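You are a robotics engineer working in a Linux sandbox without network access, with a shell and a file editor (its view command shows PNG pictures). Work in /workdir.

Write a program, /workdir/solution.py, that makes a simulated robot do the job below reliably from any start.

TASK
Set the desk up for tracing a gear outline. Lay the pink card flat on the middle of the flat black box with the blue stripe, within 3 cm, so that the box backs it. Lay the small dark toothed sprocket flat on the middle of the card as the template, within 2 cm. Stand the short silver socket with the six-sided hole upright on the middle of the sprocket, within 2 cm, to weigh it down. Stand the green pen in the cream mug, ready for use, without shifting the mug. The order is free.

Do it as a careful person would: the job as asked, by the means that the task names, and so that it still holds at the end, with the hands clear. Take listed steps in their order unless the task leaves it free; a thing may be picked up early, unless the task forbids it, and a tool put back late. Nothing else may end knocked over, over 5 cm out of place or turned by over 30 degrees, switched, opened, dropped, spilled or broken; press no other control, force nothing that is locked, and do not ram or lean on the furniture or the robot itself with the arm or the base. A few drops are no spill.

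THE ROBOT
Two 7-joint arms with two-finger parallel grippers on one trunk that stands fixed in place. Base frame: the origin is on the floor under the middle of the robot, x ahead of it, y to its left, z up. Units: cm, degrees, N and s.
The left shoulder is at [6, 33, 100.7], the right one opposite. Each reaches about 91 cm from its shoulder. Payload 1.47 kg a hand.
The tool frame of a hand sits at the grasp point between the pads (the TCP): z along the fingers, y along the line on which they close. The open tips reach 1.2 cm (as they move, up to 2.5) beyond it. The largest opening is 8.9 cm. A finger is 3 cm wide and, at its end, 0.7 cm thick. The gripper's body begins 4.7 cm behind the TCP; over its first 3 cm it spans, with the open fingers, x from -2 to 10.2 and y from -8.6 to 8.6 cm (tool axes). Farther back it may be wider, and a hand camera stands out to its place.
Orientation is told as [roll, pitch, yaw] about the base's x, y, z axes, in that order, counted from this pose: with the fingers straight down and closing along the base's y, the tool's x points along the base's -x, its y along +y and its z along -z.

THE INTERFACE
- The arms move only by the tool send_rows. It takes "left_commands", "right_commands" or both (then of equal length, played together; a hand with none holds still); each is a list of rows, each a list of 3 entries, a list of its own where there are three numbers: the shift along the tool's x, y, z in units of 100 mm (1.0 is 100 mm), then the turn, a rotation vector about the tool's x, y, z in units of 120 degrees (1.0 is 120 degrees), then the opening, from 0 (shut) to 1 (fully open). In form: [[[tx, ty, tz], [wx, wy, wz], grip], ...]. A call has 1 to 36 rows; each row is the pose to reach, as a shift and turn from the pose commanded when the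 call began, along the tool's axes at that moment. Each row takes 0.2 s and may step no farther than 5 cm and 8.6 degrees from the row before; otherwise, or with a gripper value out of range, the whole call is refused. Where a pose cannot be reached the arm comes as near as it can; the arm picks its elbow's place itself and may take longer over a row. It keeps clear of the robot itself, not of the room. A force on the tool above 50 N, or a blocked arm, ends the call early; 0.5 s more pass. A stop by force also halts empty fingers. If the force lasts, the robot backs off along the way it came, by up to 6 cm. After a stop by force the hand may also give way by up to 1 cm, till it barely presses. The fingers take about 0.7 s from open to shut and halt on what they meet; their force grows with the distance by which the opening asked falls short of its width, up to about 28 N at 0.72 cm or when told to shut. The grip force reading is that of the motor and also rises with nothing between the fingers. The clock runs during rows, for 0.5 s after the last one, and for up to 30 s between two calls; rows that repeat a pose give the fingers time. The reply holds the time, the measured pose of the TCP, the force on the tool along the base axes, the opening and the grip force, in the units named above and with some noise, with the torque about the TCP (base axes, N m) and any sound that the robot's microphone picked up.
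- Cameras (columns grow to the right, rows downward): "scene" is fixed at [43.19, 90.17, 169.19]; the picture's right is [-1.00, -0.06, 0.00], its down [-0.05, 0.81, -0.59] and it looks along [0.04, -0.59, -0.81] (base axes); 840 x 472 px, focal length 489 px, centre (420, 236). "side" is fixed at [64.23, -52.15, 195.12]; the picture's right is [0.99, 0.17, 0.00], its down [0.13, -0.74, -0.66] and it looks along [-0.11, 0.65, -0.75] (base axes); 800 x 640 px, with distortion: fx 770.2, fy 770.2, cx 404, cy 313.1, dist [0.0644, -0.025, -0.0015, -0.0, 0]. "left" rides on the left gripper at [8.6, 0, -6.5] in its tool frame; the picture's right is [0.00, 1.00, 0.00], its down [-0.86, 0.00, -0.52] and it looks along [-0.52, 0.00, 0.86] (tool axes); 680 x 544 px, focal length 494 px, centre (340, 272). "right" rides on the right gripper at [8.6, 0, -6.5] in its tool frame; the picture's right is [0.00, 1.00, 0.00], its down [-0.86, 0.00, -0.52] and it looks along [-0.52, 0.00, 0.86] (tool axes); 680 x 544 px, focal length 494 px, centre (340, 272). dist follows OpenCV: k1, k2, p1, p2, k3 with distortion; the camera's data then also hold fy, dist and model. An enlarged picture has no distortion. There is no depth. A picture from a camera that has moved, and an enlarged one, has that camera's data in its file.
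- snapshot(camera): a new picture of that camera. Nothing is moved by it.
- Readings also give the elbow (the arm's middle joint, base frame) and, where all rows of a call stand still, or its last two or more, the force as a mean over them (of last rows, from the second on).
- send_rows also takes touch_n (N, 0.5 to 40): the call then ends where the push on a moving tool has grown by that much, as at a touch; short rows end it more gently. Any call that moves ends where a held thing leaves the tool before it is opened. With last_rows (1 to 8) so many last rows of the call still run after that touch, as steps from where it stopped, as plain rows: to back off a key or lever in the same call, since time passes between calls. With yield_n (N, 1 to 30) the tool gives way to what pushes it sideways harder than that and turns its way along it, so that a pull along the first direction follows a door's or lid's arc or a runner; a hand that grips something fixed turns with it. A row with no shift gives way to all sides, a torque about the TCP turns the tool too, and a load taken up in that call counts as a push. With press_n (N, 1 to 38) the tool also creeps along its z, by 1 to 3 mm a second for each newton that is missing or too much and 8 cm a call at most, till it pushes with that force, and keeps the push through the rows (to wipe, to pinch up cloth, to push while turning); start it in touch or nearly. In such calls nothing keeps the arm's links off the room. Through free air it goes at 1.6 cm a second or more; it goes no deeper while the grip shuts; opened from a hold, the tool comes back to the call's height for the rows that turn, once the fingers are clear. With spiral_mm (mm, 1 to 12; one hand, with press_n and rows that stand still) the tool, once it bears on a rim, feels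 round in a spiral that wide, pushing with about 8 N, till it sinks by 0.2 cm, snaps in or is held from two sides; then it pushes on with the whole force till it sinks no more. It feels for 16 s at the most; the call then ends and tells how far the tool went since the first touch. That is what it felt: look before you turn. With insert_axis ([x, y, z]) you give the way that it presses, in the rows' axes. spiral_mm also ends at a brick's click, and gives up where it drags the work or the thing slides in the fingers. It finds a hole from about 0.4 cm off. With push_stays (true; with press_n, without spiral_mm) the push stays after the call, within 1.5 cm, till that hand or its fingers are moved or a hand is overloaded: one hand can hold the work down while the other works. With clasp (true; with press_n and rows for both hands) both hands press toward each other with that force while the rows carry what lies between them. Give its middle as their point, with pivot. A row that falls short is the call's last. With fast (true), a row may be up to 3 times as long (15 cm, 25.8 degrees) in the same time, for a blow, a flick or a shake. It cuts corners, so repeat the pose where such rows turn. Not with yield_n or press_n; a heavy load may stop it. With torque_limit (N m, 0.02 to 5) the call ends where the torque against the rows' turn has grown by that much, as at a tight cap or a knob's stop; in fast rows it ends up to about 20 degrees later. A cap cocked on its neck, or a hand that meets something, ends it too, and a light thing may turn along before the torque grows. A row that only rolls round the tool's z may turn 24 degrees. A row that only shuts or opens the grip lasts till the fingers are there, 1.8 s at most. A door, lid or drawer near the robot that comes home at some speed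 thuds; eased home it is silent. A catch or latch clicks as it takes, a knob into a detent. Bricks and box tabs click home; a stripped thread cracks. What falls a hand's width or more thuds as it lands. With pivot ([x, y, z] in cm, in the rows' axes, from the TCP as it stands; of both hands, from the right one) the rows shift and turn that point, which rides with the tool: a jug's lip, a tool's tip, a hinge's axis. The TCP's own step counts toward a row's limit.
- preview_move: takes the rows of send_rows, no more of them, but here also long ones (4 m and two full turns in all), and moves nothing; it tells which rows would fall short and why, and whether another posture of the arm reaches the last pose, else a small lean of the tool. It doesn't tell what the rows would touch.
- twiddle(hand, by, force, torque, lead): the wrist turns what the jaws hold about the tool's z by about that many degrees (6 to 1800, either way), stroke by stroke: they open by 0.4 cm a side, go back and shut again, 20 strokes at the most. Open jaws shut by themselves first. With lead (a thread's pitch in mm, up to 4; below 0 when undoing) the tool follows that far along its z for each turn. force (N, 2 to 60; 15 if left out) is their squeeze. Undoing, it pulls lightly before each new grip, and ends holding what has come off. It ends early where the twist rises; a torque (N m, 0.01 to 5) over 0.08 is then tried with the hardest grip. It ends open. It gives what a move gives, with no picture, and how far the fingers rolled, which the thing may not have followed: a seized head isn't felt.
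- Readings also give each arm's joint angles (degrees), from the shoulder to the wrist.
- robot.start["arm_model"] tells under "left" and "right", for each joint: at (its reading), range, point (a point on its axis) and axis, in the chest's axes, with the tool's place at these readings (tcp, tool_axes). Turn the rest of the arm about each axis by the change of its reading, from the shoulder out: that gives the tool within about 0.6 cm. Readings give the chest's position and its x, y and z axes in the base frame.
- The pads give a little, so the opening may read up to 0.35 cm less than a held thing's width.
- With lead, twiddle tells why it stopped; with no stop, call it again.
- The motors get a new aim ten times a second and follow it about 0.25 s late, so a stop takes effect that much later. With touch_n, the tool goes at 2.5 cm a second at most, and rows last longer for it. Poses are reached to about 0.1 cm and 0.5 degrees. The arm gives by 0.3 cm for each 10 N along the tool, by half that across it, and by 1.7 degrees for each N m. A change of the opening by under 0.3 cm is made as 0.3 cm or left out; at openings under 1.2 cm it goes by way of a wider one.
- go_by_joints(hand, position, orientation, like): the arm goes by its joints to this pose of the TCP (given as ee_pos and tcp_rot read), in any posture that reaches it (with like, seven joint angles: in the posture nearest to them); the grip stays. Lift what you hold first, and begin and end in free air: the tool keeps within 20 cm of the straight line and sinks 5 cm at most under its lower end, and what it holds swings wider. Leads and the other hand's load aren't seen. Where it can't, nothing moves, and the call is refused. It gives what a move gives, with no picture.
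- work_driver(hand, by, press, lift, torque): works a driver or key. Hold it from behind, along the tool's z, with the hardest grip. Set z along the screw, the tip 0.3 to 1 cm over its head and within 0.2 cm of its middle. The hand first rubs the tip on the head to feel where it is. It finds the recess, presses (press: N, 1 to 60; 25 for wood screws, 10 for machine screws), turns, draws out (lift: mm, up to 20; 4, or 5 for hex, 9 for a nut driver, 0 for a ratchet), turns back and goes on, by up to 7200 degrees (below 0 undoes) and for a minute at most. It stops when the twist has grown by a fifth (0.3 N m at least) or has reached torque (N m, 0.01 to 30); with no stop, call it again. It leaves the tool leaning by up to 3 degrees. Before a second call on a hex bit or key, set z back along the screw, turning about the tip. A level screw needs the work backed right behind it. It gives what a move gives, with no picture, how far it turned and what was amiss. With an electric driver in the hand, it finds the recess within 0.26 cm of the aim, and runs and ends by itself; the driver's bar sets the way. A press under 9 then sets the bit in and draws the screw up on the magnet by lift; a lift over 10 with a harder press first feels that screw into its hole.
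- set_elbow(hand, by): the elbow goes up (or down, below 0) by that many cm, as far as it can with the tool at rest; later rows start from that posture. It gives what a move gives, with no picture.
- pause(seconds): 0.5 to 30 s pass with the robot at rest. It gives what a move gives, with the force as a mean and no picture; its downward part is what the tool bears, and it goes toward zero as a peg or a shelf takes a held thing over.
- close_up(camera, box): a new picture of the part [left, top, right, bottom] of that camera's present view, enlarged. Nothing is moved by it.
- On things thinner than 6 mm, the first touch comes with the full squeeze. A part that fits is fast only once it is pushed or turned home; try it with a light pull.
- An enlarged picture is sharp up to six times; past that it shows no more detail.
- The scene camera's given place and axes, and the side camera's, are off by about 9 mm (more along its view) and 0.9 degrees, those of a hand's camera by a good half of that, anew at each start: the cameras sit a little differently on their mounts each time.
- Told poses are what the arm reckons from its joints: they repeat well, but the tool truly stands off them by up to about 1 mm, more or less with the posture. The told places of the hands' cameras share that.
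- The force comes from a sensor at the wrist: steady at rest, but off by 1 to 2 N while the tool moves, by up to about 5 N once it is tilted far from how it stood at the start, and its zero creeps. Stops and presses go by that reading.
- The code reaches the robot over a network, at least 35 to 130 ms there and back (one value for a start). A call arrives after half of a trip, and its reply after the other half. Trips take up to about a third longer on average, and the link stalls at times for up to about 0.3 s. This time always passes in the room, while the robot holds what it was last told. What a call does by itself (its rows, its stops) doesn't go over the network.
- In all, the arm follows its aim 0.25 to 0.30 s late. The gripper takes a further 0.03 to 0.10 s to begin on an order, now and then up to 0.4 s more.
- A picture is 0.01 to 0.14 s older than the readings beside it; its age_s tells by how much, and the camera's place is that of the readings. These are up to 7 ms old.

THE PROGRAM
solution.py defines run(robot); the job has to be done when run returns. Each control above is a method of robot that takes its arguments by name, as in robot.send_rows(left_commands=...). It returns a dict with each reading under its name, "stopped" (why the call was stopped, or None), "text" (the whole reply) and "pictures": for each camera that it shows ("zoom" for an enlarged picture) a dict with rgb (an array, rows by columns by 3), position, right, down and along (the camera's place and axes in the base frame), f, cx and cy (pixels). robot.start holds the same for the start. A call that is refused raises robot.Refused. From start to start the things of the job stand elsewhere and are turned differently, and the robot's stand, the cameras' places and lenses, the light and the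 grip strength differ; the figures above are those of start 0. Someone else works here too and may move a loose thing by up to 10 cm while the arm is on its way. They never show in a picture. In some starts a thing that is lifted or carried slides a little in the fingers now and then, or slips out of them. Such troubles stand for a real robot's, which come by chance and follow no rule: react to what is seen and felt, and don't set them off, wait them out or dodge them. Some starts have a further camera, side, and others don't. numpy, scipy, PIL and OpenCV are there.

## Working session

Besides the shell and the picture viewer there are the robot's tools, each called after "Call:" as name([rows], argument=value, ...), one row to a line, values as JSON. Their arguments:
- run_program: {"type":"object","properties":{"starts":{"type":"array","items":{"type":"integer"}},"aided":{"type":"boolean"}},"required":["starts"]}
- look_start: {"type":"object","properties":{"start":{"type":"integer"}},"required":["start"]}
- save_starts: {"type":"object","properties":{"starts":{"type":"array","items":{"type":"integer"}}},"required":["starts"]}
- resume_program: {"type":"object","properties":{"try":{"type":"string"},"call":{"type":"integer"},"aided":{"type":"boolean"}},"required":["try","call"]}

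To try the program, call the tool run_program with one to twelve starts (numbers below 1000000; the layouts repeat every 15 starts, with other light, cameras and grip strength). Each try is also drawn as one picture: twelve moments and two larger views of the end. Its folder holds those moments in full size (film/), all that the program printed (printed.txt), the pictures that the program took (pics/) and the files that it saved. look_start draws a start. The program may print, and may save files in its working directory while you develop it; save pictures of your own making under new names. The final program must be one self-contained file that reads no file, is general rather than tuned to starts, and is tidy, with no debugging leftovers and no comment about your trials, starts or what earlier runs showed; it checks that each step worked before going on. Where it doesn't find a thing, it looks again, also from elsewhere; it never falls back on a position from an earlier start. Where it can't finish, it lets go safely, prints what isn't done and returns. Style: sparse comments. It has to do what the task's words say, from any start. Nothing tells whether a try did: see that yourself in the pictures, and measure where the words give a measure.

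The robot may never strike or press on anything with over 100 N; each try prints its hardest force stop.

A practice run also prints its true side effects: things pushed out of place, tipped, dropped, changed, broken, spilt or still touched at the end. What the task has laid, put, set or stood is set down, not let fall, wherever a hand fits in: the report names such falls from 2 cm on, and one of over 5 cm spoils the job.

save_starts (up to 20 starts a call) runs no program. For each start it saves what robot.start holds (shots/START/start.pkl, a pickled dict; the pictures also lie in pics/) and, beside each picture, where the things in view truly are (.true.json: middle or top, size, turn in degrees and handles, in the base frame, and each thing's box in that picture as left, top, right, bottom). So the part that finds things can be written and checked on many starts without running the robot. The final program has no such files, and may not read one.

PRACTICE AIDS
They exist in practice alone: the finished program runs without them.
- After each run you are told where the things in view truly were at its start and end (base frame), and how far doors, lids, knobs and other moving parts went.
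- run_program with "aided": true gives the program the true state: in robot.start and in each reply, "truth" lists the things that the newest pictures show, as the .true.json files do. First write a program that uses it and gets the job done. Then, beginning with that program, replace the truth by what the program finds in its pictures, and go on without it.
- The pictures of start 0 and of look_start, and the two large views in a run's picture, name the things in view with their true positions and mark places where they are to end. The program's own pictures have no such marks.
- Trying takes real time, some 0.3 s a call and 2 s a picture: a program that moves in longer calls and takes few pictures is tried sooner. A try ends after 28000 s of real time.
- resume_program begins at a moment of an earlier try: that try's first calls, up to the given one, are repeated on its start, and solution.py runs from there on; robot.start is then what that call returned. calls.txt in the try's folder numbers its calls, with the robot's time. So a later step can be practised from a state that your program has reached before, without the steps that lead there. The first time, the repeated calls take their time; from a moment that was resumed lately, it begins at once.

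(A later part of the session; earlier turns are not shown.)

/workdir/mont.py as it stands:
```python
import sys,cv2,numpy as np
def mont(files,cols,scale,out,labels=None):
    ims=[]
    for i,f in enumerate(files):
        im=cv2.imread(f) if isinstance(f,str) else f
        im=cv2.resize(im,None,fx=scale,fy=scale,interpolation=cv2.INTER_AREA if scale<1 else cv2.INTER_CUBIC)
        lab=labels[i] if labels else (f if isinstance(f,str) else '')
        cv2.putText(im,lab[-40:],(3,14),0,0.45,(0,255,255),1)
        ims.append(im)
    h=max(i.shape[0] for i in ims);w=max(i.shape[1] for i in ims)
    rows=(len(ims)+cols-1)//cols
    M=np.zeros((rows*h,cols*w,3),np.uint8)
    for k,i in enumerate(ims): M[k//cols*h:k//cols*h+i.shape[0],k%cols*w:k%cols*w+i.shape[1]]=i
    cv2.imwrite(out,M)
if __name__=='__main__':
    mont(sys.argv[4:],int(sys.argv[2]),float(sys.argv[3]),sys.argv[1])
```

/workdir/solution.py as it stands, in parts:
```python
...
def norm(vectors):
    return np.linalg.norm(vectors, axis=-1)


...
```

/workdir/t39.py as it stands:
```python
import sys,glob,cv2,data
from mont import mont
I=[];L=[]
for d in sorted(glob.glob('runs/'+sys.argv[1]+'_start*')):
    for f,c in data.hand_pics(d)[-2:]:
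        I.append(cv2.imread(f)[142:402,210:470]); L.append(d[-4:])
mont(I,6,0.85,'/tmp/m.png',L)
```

View /tmp/m.png

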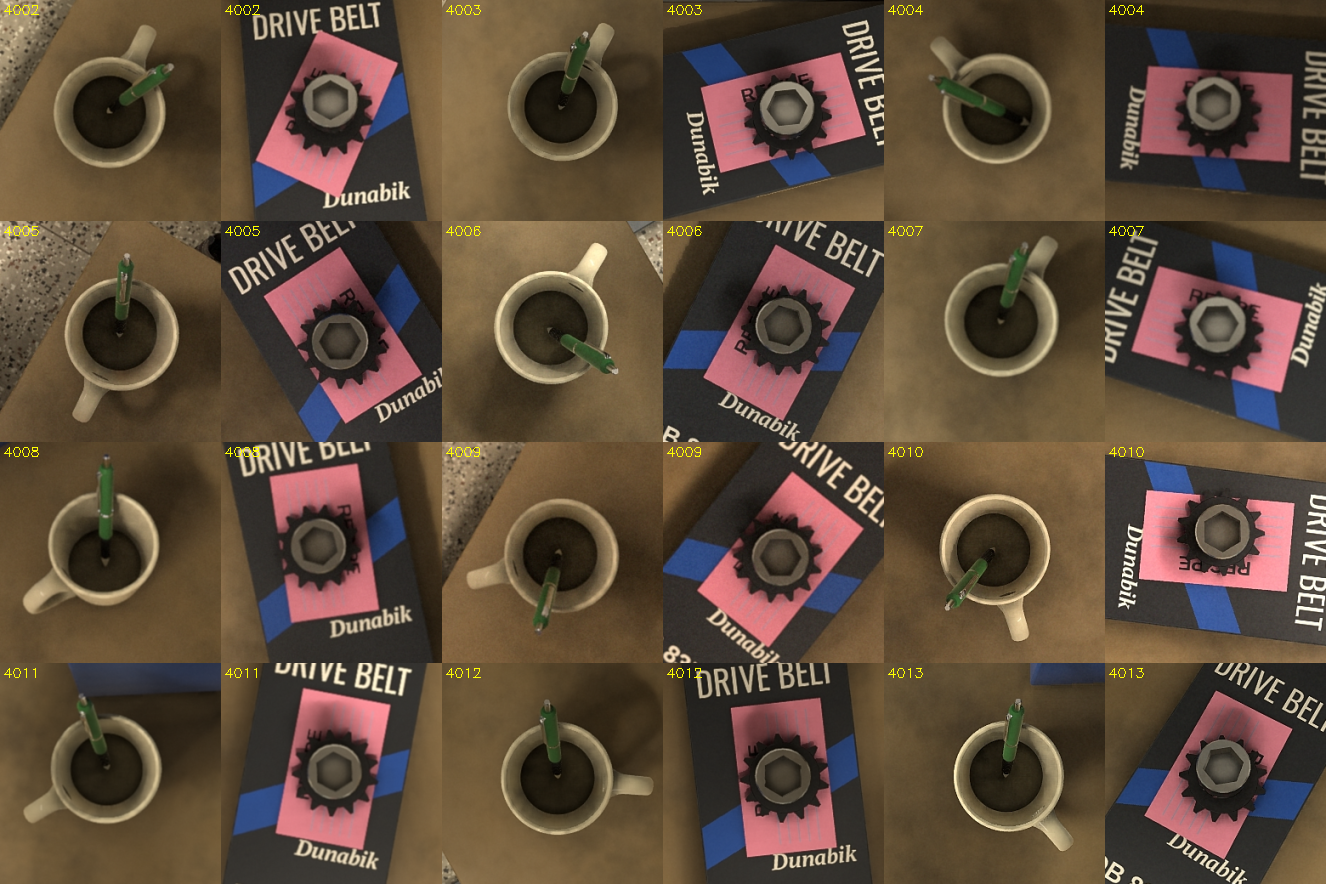

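Call:
run_program(starts=[2016,4014,4015,4016,5007,5008,5009,5010,5011,5019,5020,5021])

```text
start 2016: the program ran to its end; ended at 455 s after 259 calls; force stops 0; side effects: none; picture: runs/047_start2016/film.png
truly, at the start (base frame, cm): index card middle [29.5, 8.1, 82.1], turned -86.0 degrees; drive belt box middle [64.0, 7.1, 84.0], turned -100.0 degrees; thirteen-tooth sprocket middle [44.4, -37.9, 82.3], turned -117.0 degrees; socket middle [64.6, 42.2, 83.8], turned 127.0 degrees; pen middle [45.1, 7.4, 82.5], turned 94.0 degrees; mug middle [51.8, 43.3, 86.7], turned -149.0 degrees; ring binder middle [65.0, 55.0, 97.9], turned -90.0 degrees
truly, at the end (base frame, cm): index card middle [64.7, 6.8, 86.1], turned -15.0 degrees; drive belt box middle [64.0, 7.1, 84.0], turned -100.0 degrees; thirteen-tooth sprocket middle [64.2, 6.1, 86.5], turned -49.0 degrees; socket middle [64.2, 6.0, 88.6], turned 65.0 degrees; pen middle [52.5, 46.4, 89.4], turned -70.0 degrees; mug middle [51.8, 43.3, 86.7], turned -149.0 degrees
truly, parts that move: radio volume knob turns from 0 (shut) to 270 (open) degrees: 0 at the start, 0 to 0 on the way, 0 at the end; key cabinet door turns from 0 (shut) to 105 (open) degrees: 0 at the start, 0 to 0 on the way, 0 at the end; heater fan turns from 0 (shut) to 360 (open) degrees: 0 at the start, 0 to 0 on the way, 0 at the end; desk chest top drawer slides from 0 (shut) to 416 (open) mm: 0 at the start, 0 to 0 on the way, 0 at the end; radio tuning knob turns from 0 (shut) to 270 (open) degrees: 0 at the start, 0 to 0 on the way, 0 at the end
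Setback: the pen slipped
Setback: the fingers did not close on the card
The desk is set up.

start 4014: the program ran to its end; ended at 365 s after 202 calls; force stops 0; side effects: none; picture: runs/047_start4014/film.png
truly, at the start (base frame, cm): index card middle [33.9, 32.2, 82.1], turned -86.0 degrees; drive belt box middle [69.1, 2.2, 84.0], turned 60.0 degrees; thirteen-tooth sprocket middle [82.6, -18.5, 82.3], turned -48.0 degrees; socket middle [76.2, 36.3, 83.8], turned -26.0 degrees; pen middle [42.6, -3.4, 82.5], turned 50.0 degrees; mug middle [59.2, 33.1, 86.7], turned -97.0 degrees
truly, at the end (base frame, cm): index card middle [68.7, 2.0, 86.1], turned -29.0 degrees; drive belt box middle [69.1, 2.2, 84.0], turned 60.0 degrees; thirteen-tooth sprocket middle [68.5, 1.6, 86.5], turned -10.0 degrees; socket middle [68.7, 1.4, 88.6], turned -60.0 degrees; pen middle [60.3, 36.9, 89.4], turned -113.0 degrees; mug middle [59.2, 33.1, 86.7], turned -97.0 degrees
truly, parts that move: key cabinet door turns from 0 (shut) to 105 (open) degrees: 0 at the start, 0 to 0 on the way, 0 at the end; heater fan turns from 0 (shut) to 360 (open) degrees: 0 at the start, 0 to 0 on the way, 0 at the end; radio volume knob turns from 0 (shut) to 270 (open) degrees: 0 at the start, 0 to 0 on the way, 0 at the end; radio tuning knob turns from 0 (shut) to 270 (open) degrees: 0 at the start, 0 to 0 on the way, 0 at the end
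The desk is set up.

start 4015: the program ran to its end; ended at 460 s after 273 calls; force stops 0; side effects: none; picture: runs/047_start4015/film.png
truly, at the start (base frame, cm): index card middle [33.8, 27.7, 82.1], turned -86.0 degrees; drive belt box middle [71.1, 14.9, 84.0], turned -132.0 degrees; thirteen-tooth sprocket middle [80.0, -14.9, 82.3], turned -32.0 degrees; socket middle [73.0, 46.1, 83.8], turned 112.0 degrees; pen middle [43.5, 15.8, 82.5], turned -113.0 degrees; mug middle [37.6, 47.5, 86.7], turned -4.0 degrees; ring binder middle [70.0, 65.0, 97.9], turned -90.0 degrees
truly, at the end (base frame, cm): index card middle [70.9, 14.1, 86.1], turned -44.0 degrees; drive belt box middle [71.1, 14.9, 84.0], turned -132.0 degrees; thirteen-tooth sprocket middle [70.3, 13.6, 86.5], turned 21.0 degrees; socket middle [70.3, 13.5, 88.6], turned 87.0 degrees; pen middle [36.3, 45.3, 89.5], turned 100.0 degrees; mug middle [37.6, 47.5, 86.7], turned -4.0 degrees
truly, parts that move: radio volume knob turns from 0 (shut) to 270 (open) degrees: 0 at the start, 0 to 0 on the way, 0 at the end; radio tuning knob turns from 0 (shut) to 270 (open) degrees: 0 at the start, 0 to 0 on the way, 0 at the end; key cabinet door turns from 0 (shut) to 105 (open) degrees: 0 at the start, 0 to 0 on the way, 0 at the end; desk chest top drawer slides from 0 (shut) to 416 (open) mm: 0 at the start, 0 to 0 on the way, 0 at the end; desk chest second drawer slides from 0 (shut) to 416 (open) mm: 0 at the start, 0 to 0 on the way, 0 at the end
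Setback: the pen slipped
The desk is set up.

start 4016: the program ran to its end; ended at 311 s after 183 calls; force stops 0; side effects: none; picture: runs/047_start4016/film.png
truly, at the start (base frame, cm): index card middle [37.3, -8.5, 82.1], turned -86.0 degrees; drive belt box middle [74.7, -9.5, 84.0], turned -31.0 degrees; thirteen-tooth sprocket middle [58.4, -40.0, 82.3], turned 119.0 degrees; socket middle [71.0, 35.6, 83.8], turned -81.0 degrees; pen middle [45.1, -24.7, 82.5], turned 65.0 degrees; mug middle [45.0, 37.6, 86.7], turned -29.0 degrees
truly, at the end (base frame, cm): index card middle [74.3, -9.3, 86.1], turned -120.0 degrees; drive belt box middle [74.7, -9.5, 84.0], turned -31.0 degrees; thirteen-tooth sprocket middle [74.2, -9.4, 86.5], turned 157.0 degrees; socket middle [74.0, -9.2, 88.6], turned -157.0 degrees; pen middle [44.0, 40.7, 89.4], turned -106.0 degrees; mug middle [45.0, 37.6, 86.7], turned -29.0 degrees
truly, parts that move: radio volume knob turns from 0 (shut) to 270 (open) degrees: 0 at the start, 0 to 0 on the way, 0 at the end; key cabinet door turns from 0 (shut) to 105 (open) degrees: 0 at the start, 0 to 0 on the way, 0 at the end; radio tuning knob turns from 0 (shut) to 270 (open) degrees: 0 at the start, 0 to 0 on the way, 0 at the end
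The desk is set up.

start 5007: the program ran to its end; ended at 343 s after 199 calls; force stops 0; side effects: none; picture: runs/047_start5007/film.png
truly, at the start (base frame, cm): index card middle [45.6, 23.9, 82.1], turned -86.0 degrees; drive belt box middle [71.9, 5.1, 84.0], turned -84.0 degrees; thirteen-tooth sprocket middle [65.9, -31.7, 82.3], turned 133.0 degrees; socket middle [57.0, 22.8, 83.8], turned -86.0 degrees; pen middle [34.4, 8.8, 82.5], turned -96.0 degrees; mug middle [38.0, 49.6, 86.7], turned 95.0 degrees; ring binder middle [70.0, 55.0, 97.9], turned -90.0 degrees
truly, at the end (base frame, cm): index card middle [72.1, 4.5, 86.1], turned -10.0 degrees; drive belt box middle [71.9, 5.1, 84.0], turned -84.0 degrees; thirteen-tooth sprocket middle [72.8, 4.8, 86.5], turned 172.0 degrees; socket middle [72.9, 4.7, 88.6], turned -175.0 degrees; pen middle [37.8, 50.1, 89.4], turned -81.0 degrees; mug middle [38.0, 49.6, 86.7], turned 95.0 degrees
truly, parts that move: key cabinet door turns from 0 (shut) to 105 (open) degrees: 0 at the start, 0 to 0 on the way, 0 at the end; radio volume knob turns from 0 (shut) to 270 (open) degrees: 0 at the start, 0 to 0 on the way, 0 at the end; radio tuning knob turns from 0 (shut) to 270 (open) degrees: 0 at the start, 0 to 0 on the way, 0 at the end
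Setback: the socket is no longer where it was
The desk is set up.

start 5008: the program ran to its end; ended at 367 s after 207 calls; force stops 0; side effects: none; picture: runs/047_start5008/film.png
truly, at the start (base frame, cm): index card middle [61.0, 23.1, 82.1], turned -86.0 degrees; drive belt box middle [77.7, 8.4, 84.0], turned -166.0 degrees; thirteen-tooth sprocket middle [79.6, -14.4, 82.3], turned 40.0 degrees; socket middle [63.8, 45.2, 83.8], turned -166.0 degrees; pen middle [40.3, 2.4, 82.5], turned 174.0 degrees; mug middle [44.6, 49.0, 86.7], turned 90.0 degrees
truly, at the end (base frame, cm): index card middle [78.3, 8.1, 86.1], turned -74.0 degrees; drive belt box middle [77.7, 8.4, 84.0], turned -166.0 degrees; thirteen-tooth sprocket middle [78.4, 7.9, 86.5], turned 31.0 degrees; socket middle [78.5, 8.0, 88.6], turned 135.0 degrees; pen middle [43.9, 49.3, 89.4], turned -75.0 degrees; mug middle [44.6, 49.0, 86.7], turned 90.0 degrees
truly, parts that move: radio volume knob turns from 0 (shut) to 270 (open) degrees: 0 at the start, 0 to 0 on the way, 0 at the end; key cabinet door turns from 0 (shut) to 105 (open) degrees: 0 at the start, 0 to 0 on the way, 0 at the end; heater thermostat turns from 0 (shut) to 120 (open) degrees: 0 at the start, 0 to 0 on the way, 0 at the end
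The desk is set up.

start 5009: the program ran to its end; ended at 343 s after 209 calls; force stops 0; side effects: none; picture: runs/047_start5009/film.png
truly, at the start (base frame, cm): index card middle [28.5, 7.0, 82.1], turned -86.0 degrees; drive belt box middle [71.9, -2.3, 84.0], turned 175.0 degrees; thirteen-tooth sprocket middle [39.3, -37.5, 82.3], turned 140.0 degrees; socket middle [48.0, 16.4, 83.8], turned -149.0 degrees; pen middle [50.5, -6.3, 82.5], turned -122.0 degrees; mug middle [42.4, 28.8, 86.7], turned 72.0 degrees
truly, at the end (base frame, cm): index card middle [71.5, -2.5, 86.1], turned -96.0 degrees; drive belt box middle [71.9, -2.3, 84.0], turned 175.0 degrees; thirteen-tooth sprocket middle [70.9, -2.8, 86.5], turned -165.0 degrees; socket middle [71.2, -2.8, 88.6], turned 110.0 degrees; pen middle [41.6, 27.9, 88.4], turned -81.0 degrees; mug middle [42.4, 28.8, 86.7], turned 72.0 degrees
truly, parts that move: radio volume knob turns from 0 (shut) to 270 (open) degrees: 0 at the start, 0 to 0 on the way, 0 at the end; radio tuning knob turns from 0 (shut) to 270 (open) degrees: 0 at the start, 0 to 0 on the way, 0 at the end; key cabinet door turns from 0 (shut) to 105 (open) degrees: 0 at the start, 0 to 0 on the way, 0 at the end
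The desk is set up.

start 5010: the program ran to its end; ended at 310 s after 180 calls; force stops 0; side effects: none; picture: runs/047_start5010/film.png
truly, at the start (base frame, cm): index card middle [44.9, 35.1, 82.1], turned -86.0 degrees; drive belt box middle [67.9, 38.4, 84.0], turned 1.0 degrees; thirteen-tooth sprocket middle [66.8, 3.9, 82.3], turned -155.0 degrees; socket middle [83.3, 29.1, 83.8], turned 174.0 degrees; pen middle [39.1, -1.5, 82.5], turned 55.0 degrees; mug middle [41.1, 62.9, 86.7], turned -86.0 degrees
truly, at the end (base frame, cm): index card middle [67.4, 38.4, 86.1], turned -87.0 degrees; drive belt box middle [67.9, 38.4, 84.0], turned 1.0 degrees; thirteen-tooth sprocket middle [66.9, 37.8, 86.5], turned -93.0 degrees; socket middle [67.1, 37.7, 88.6], turned -80.0 degrees; pen middle [39.7, 66.6, 89.4], turned -62.0 degrees; mug middle [41.1, 62.9, 86.7], turned -86.0 degrees
truly, parts that move: key cabinet door turns from 0 (shut) to 105 (open) degrees: 0 at the start, 0 to 0 on the way, 0 at the end; desk chest top drawer slides from 0 (shut) to 416 (open) mm: 0 at the start, 0 to 0 on the way, 0 at the end
The desk is set up.

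start 5011: the program ran to its end; ended at 473 s after 275 calls; force stops 0; side effects: none; picture: runs/047_start5011/film.png
truly, at the start (base frame, cm): index card middle [30.6, 0.2, 82.1], turned -86.0 degrees; drive belt box middle [56.3, -16.7, 84.0], turned -176.0 degrees; thirteen-tooth sprocket middle [36.9, -27.3, 82.3], turned 124.0 degrees; socket middle [77.8, 3.6, 83.8], turned 89.0 degrees; pen middle [33.2, -17.1, 82.5], turned 26.0 degrees; mug middle [34.6, 32.6, 86.7], turned -152.0 degrees; radio middle [72.2, -45.0, 91.6], turned -90.0 degrees; radio volume knob middle [67.0, -50.2, 87.6], turned to 0.0 degrees (shut 0.0, open 270.0)
truly, at the end (base frame, cm): index card middle [55.7, -16.4, 86.1], turned -88.0 degrees; drive belt box middle [56.3, -16.7, 84.0], turned -176.0 degrees; thirteen-tooth sprocket middle [55.2, -16.5, 86.5], turned 112.0 degrees; socket middle [55.4, -16.5, 88.6], turned 90.0 degrees; pen middle [35.6, 33.9, 88.5], turned -53.0 degrees; mug middle [34.6, 32.6, 86.7], turned -152.0 degrees
truly, parts that move: radio volume knob turns from 0 (shut) to 270 (open) degrees: 0 at the start, 0 to 0 on the way, 0 at the end; key cabinet door turns from 0 (shut) to 105 (open) degrees: 0 at the start, 0 to 0 on the way, 0 at the end; radio tuning knob turns from 0 (shut) to 270 (open) degrees: 0 at the start, 0 to 0 on the way, 0 at the end; desk chest top drawer slides from 0 (shut) to 416 (open) mm: 0 at the start, 0 to 0 on the way, 0 at the end
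Setback: the pen is no longer where it was
The desk is set up.

start 5019: the program ran to its end; ended at 367 s after 201 calls; force stops 0; side effects: none; picture: runs/047_start5019/film.png
truly, at the start (base frame, cm): index card middle [33.9, 32.2, 82.1], turned -86.0 degrees; drive belt box middle [69.1, 2.2, 84.0], turned 60.0 degrees; thirteen-tooth sprocket middle [82.6, -18.5, 82.3], turned -48.0 degrees; socket middle [76.2, 36.3, 83.8], turned -26.0 degrees; pen middle [42.6, -3.4, 82.5], turned 50.0 degrees; mug middle [59.2, 33.1, 86.7], turned -97.0 degrees
truly, at the end (base frame, cm): index card middle [69.1, 2.7, 86.1], turned -31.0 degrees; drive belt box middle [69.1, 2.2, 84.0], turned 60.0 degrees; thirteen-tooth sprocket middle [68.9, 2.3, 86.5], turned -11.0 degrees; socket middle [69.0, 2.2, 88.6], turned -55.0 degrees; pen middle [60.5, 36.9, 89.4], turned -123.0 degrees; mug middle [59.2, 33.1, 86.7], turned -97.0 degrees
truly, parts that move: key cabinet door turns from 0 (shut) to 105 (open) degrees: 0 at the start, 0 to 0 on the way, 0 at the end; heater fan turns from 0 (shut) to 360 (open) degrees: 0 at the start, 0 to 0 on the way, 0 at the end; radio volume knob turns from 0 (shut) to 270 (open) degrees: 0 at the start, 0 to 0 on the way, 0 at the end; radio tuning knob turns from 0 (shut) to 270 (open) degrees: 0 at the start, 0 to 0 on the way, 0 at the end
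The desk is set up.

start 5020: the program ran to its end; ended at 362 s after 201 calls; force stops 0; side effects: none; picture: runs/047_start5020/film.png
truly, at the start (base frame, cm): index card middle [33.8, 27.7, 82.1], turned -86.0 degrees; drive belt box middle [71.1, 14.9, 84.0], turned -132.0 degrees; thirteen-tooth sprocket middle [80.0, -14.9, 82.3], turned -32.0 degrees; socket middle [73.0, 46.1, 83.8], turned 112.0 degrees; pen middle [43.5, 15.8, 82.5], turned -113.0 degrees; mug middle [37.6, 47.5, 86.7], turned -4.0 degrees; ring binder middle [70.0, 65.0, 97.9], turned -90.0 degrees
truly, at the end (base frame, cm): index card middle [70.8, 14.6, 86.1], turned -40.0 degrees; drive belt box middle [71.1, 14.9, 84.0], turned -132.0 degrees; thirteen-tooth sprocket middle [70.6, 14.1, 86.5], turned 21.0 degrees; socket middle [70.5, 14.1, 88.6], turned 82.0 degrees; pen middle [34.4, 49.5, 89.4], turned -61.0 degrees; mug middle [37.6, 47.5, 86.7], turned -4.0 degrees
truly, parts that move: radio volume knob turns from 0 (shut) to 270 (open) degrees: 0 at the start, 0 to 0 on the way, 0 at the end; radio tuning knob turns from 0 (shut) to 270 (open) degrees: 0 at the start, 0 to 0 on the way, 0 at the end; key cabinet door turns from 0 (shut) to 105 (open) degrees: 0 at the start, 0 to 0 on the way, 0 at the end
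The desk is set up.

start 5021: the program ran to its end; ended at 310 s after 195 calls; force stops 0; side effects: none; picture: runs/047_start5021/film.png
truly, at the start (base frame, cm): index card middle [37.3, -8.5, 82.1], turned -86.0 degrees; drive belt box middle [74.7, -9.5, 84.0], turned -31.0 degrees; thirteen-tooth sprocket middle [58.4, -40.0, 82.3], turned 119.0 degrees; socket middle [71.0, 35.6, 83.8], turned -81.0 degrees; pen middle [45.1, -24.7, 82.5], turned 65.0 degrees; mug middle [45.0, 37.6, 86.7], turned -29.0 degrees
truly, at the end (base frame, cm): index card middle [74.1, -9.5, 86.1], turned -120.0 degrees; drive belt box middle [74.7, -9.5, 84.0], turned -31.0 degrees; thirteen-tooth sprocket middle [73.7, -9.3, 86.5], turned 173.0 degrees; socket middle [73.6, -9.3, 88.6], turned -85.0 degrees; pen middle [44.6, 39.8, 89.1], turned -118.0 degrees; mug middle [45.0, 37.6, 86.7], turned -29.0 degrees
truly, parts that move: radio volume knob turns from 0 (shut) to 270 (open) degrees: 0 at the start, 0 to 0 on the way, 0 at the end; key cabinet door turns from 0 (shut) to 105 (open) degrees: 0 at the start, 0 to 0 on the way, 0 at the end; radio tuning knob turns from 0 (shut) to 270 (open) degrees: 0 at the start, 0 to 0 on the way, 0 at the end
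Setback: the pen is no longer where it was
The desk is set up.
```

```bash
cd /workdir && python3 t39.py 047; md5sum solution.py runs/046_start4002/solution.py runs/047_start5021/solution.py; cat runs/04[67]_start*/printed.txt | sort | uniq -c; grep -l slipped runs/04[67]_start*/printed.txt; python3 - <<'E'
import numpy as np
R="""72.2 5.1 71.9 5.1 71.9 5.0 72.1 4.9
77.3 8.0 77.7 8.4 76.8 7.5 76.7 7.6
71.4 -2.3 71.9 -2.3 71.2 -2.4 71.4 -2.0
67.6 38.6 67.9 38.4 67.3 38.0 67.2 38.3
55.6 -16.7 56.3 -16.7 55.2 -17.1 55.7 -17.3
74.9 1.6 75.2 1.4 74.2 1.5 74.3 1.6
60.6 -3.5 60.7 -3.9 59.9 -3.6 60.2 -3.6
62.5 -8.1 62.9 -7.9 62.7 -8.0 62.8 -8.2
49.6 3.6 49.6 4.4 49.3 2.8 49.2 3.0
64.0 6.4 64.0 7.1 63.6 6.2 63.7 6.4
69.8 -10.1 70.1 -9.6 69.8 -10.2 70.0 -10.1
77.2 19.2 77.4 18.6 76.7 18.6 76.9 18.8
64.7 6.8 64.0 7.1 64.2 6.1 64.2 6.0
68.7 2.0 69.1 2.2 68.5 1.6 68.7 1.4
70.9 14.1 71.1 14.9 70.3 13.6 70.3 13.5
74.3 -9.3 74.7 -9.5 74.2 -9.4 74.0 -9.2
72.1 4.5 71.9 5.1 72.8 4.8 72.9 4.7
78.3 8.1 77.7 8.4 78.4 7.9 78.5 8.0
71.5 -2.5 71.9 -2.3 70.9 -2.8 71.2 -2.8
67.4 38.4 67.9 38.4 66.9 37.8 67.1 37.7
55.7 -16.4 56.3 -16.7 55.2 -16.5 55.4 -16.5
69.1 2.7 69.1 2.2 68.9 2.3 69.0 2.2
70.8 14.6 71.1 14.9 70.6 14.1 70.5 14.1
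74.1 -9.5 74.7 -9.5 73.7 -9.3 73.6 -9.3"""
A=np.array([l.split() for l in R.split('\n')],float).reshape(-1,4,2); n=lambda v:np.linalg.norm(v,axis=1).max().round(2)
print(len(A),'worst card',n(A[:,0]-A[:,1]),'sprocket',n(A[:,2]-A[:,0]),'socket',n(A[:,3]-A[:,2]))
E
```

```text
211f344bd4f8bd61a20b224d9ace65b6  solution.py
211f344bd4f8bd61a20b224d9ace65b6  runs/046_start4002/solution.py
211f344bd4f8bd61a20b224d9ace65b6  runs/047_start5021/solution.py
      1 Setback: the card is not under the fingers
      1 Setback: the fingers did not close on the card
      3 Setback: the pen is no longer where it was
      2 Setback: the pen slipped
      2 Setback: the socket is no longer where it was
      3 Setback: the socket slipped
     24 The desk is set up.
runs/046_start4005/printed.txt
runs/046_start4010/printed.txt
runs/047_start2016/printed.txt
runs/047_start4015/printed.txt
24 worst card 0.82 sprocket 0.86 socket 0.54
```

View /tmp/m.png

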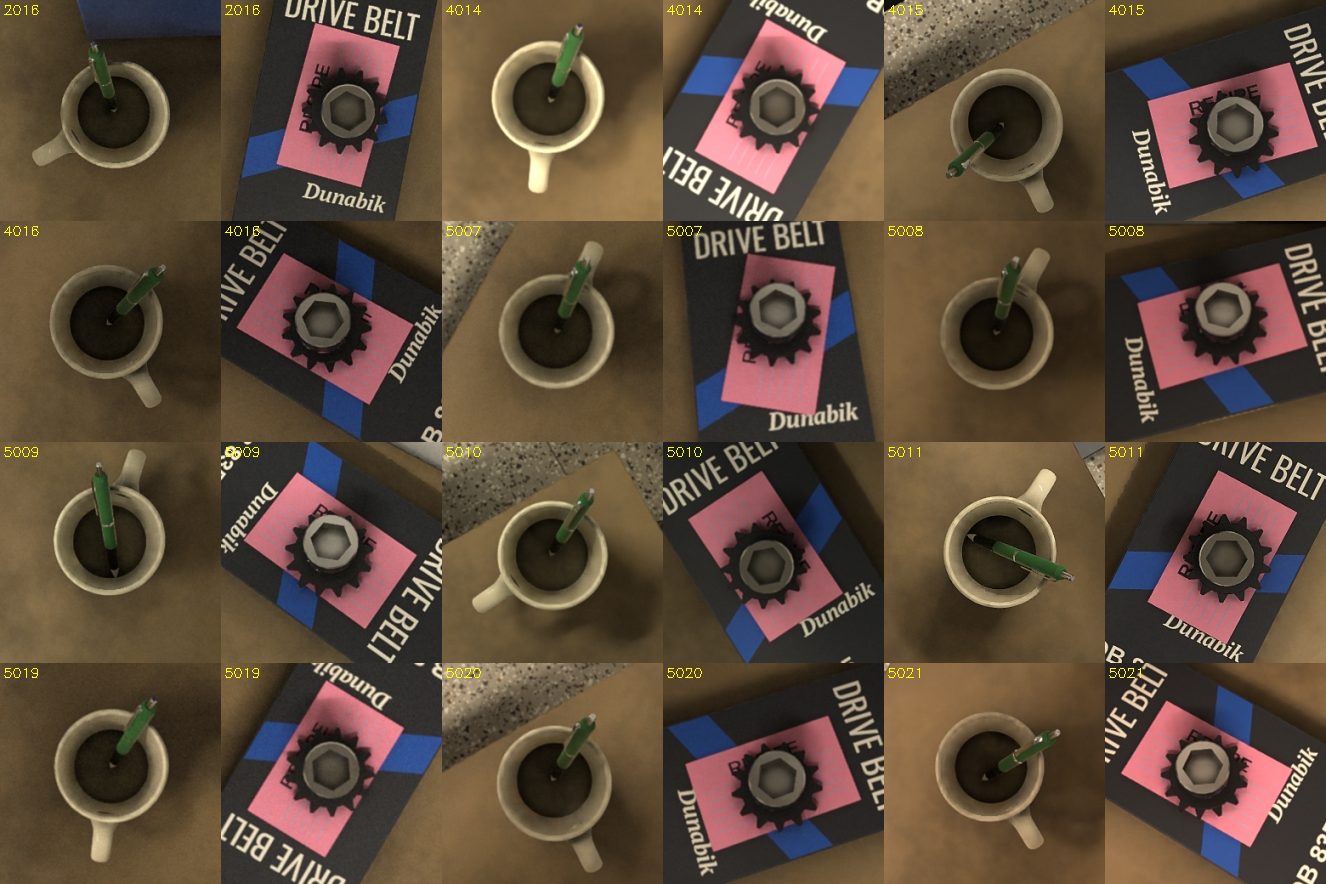

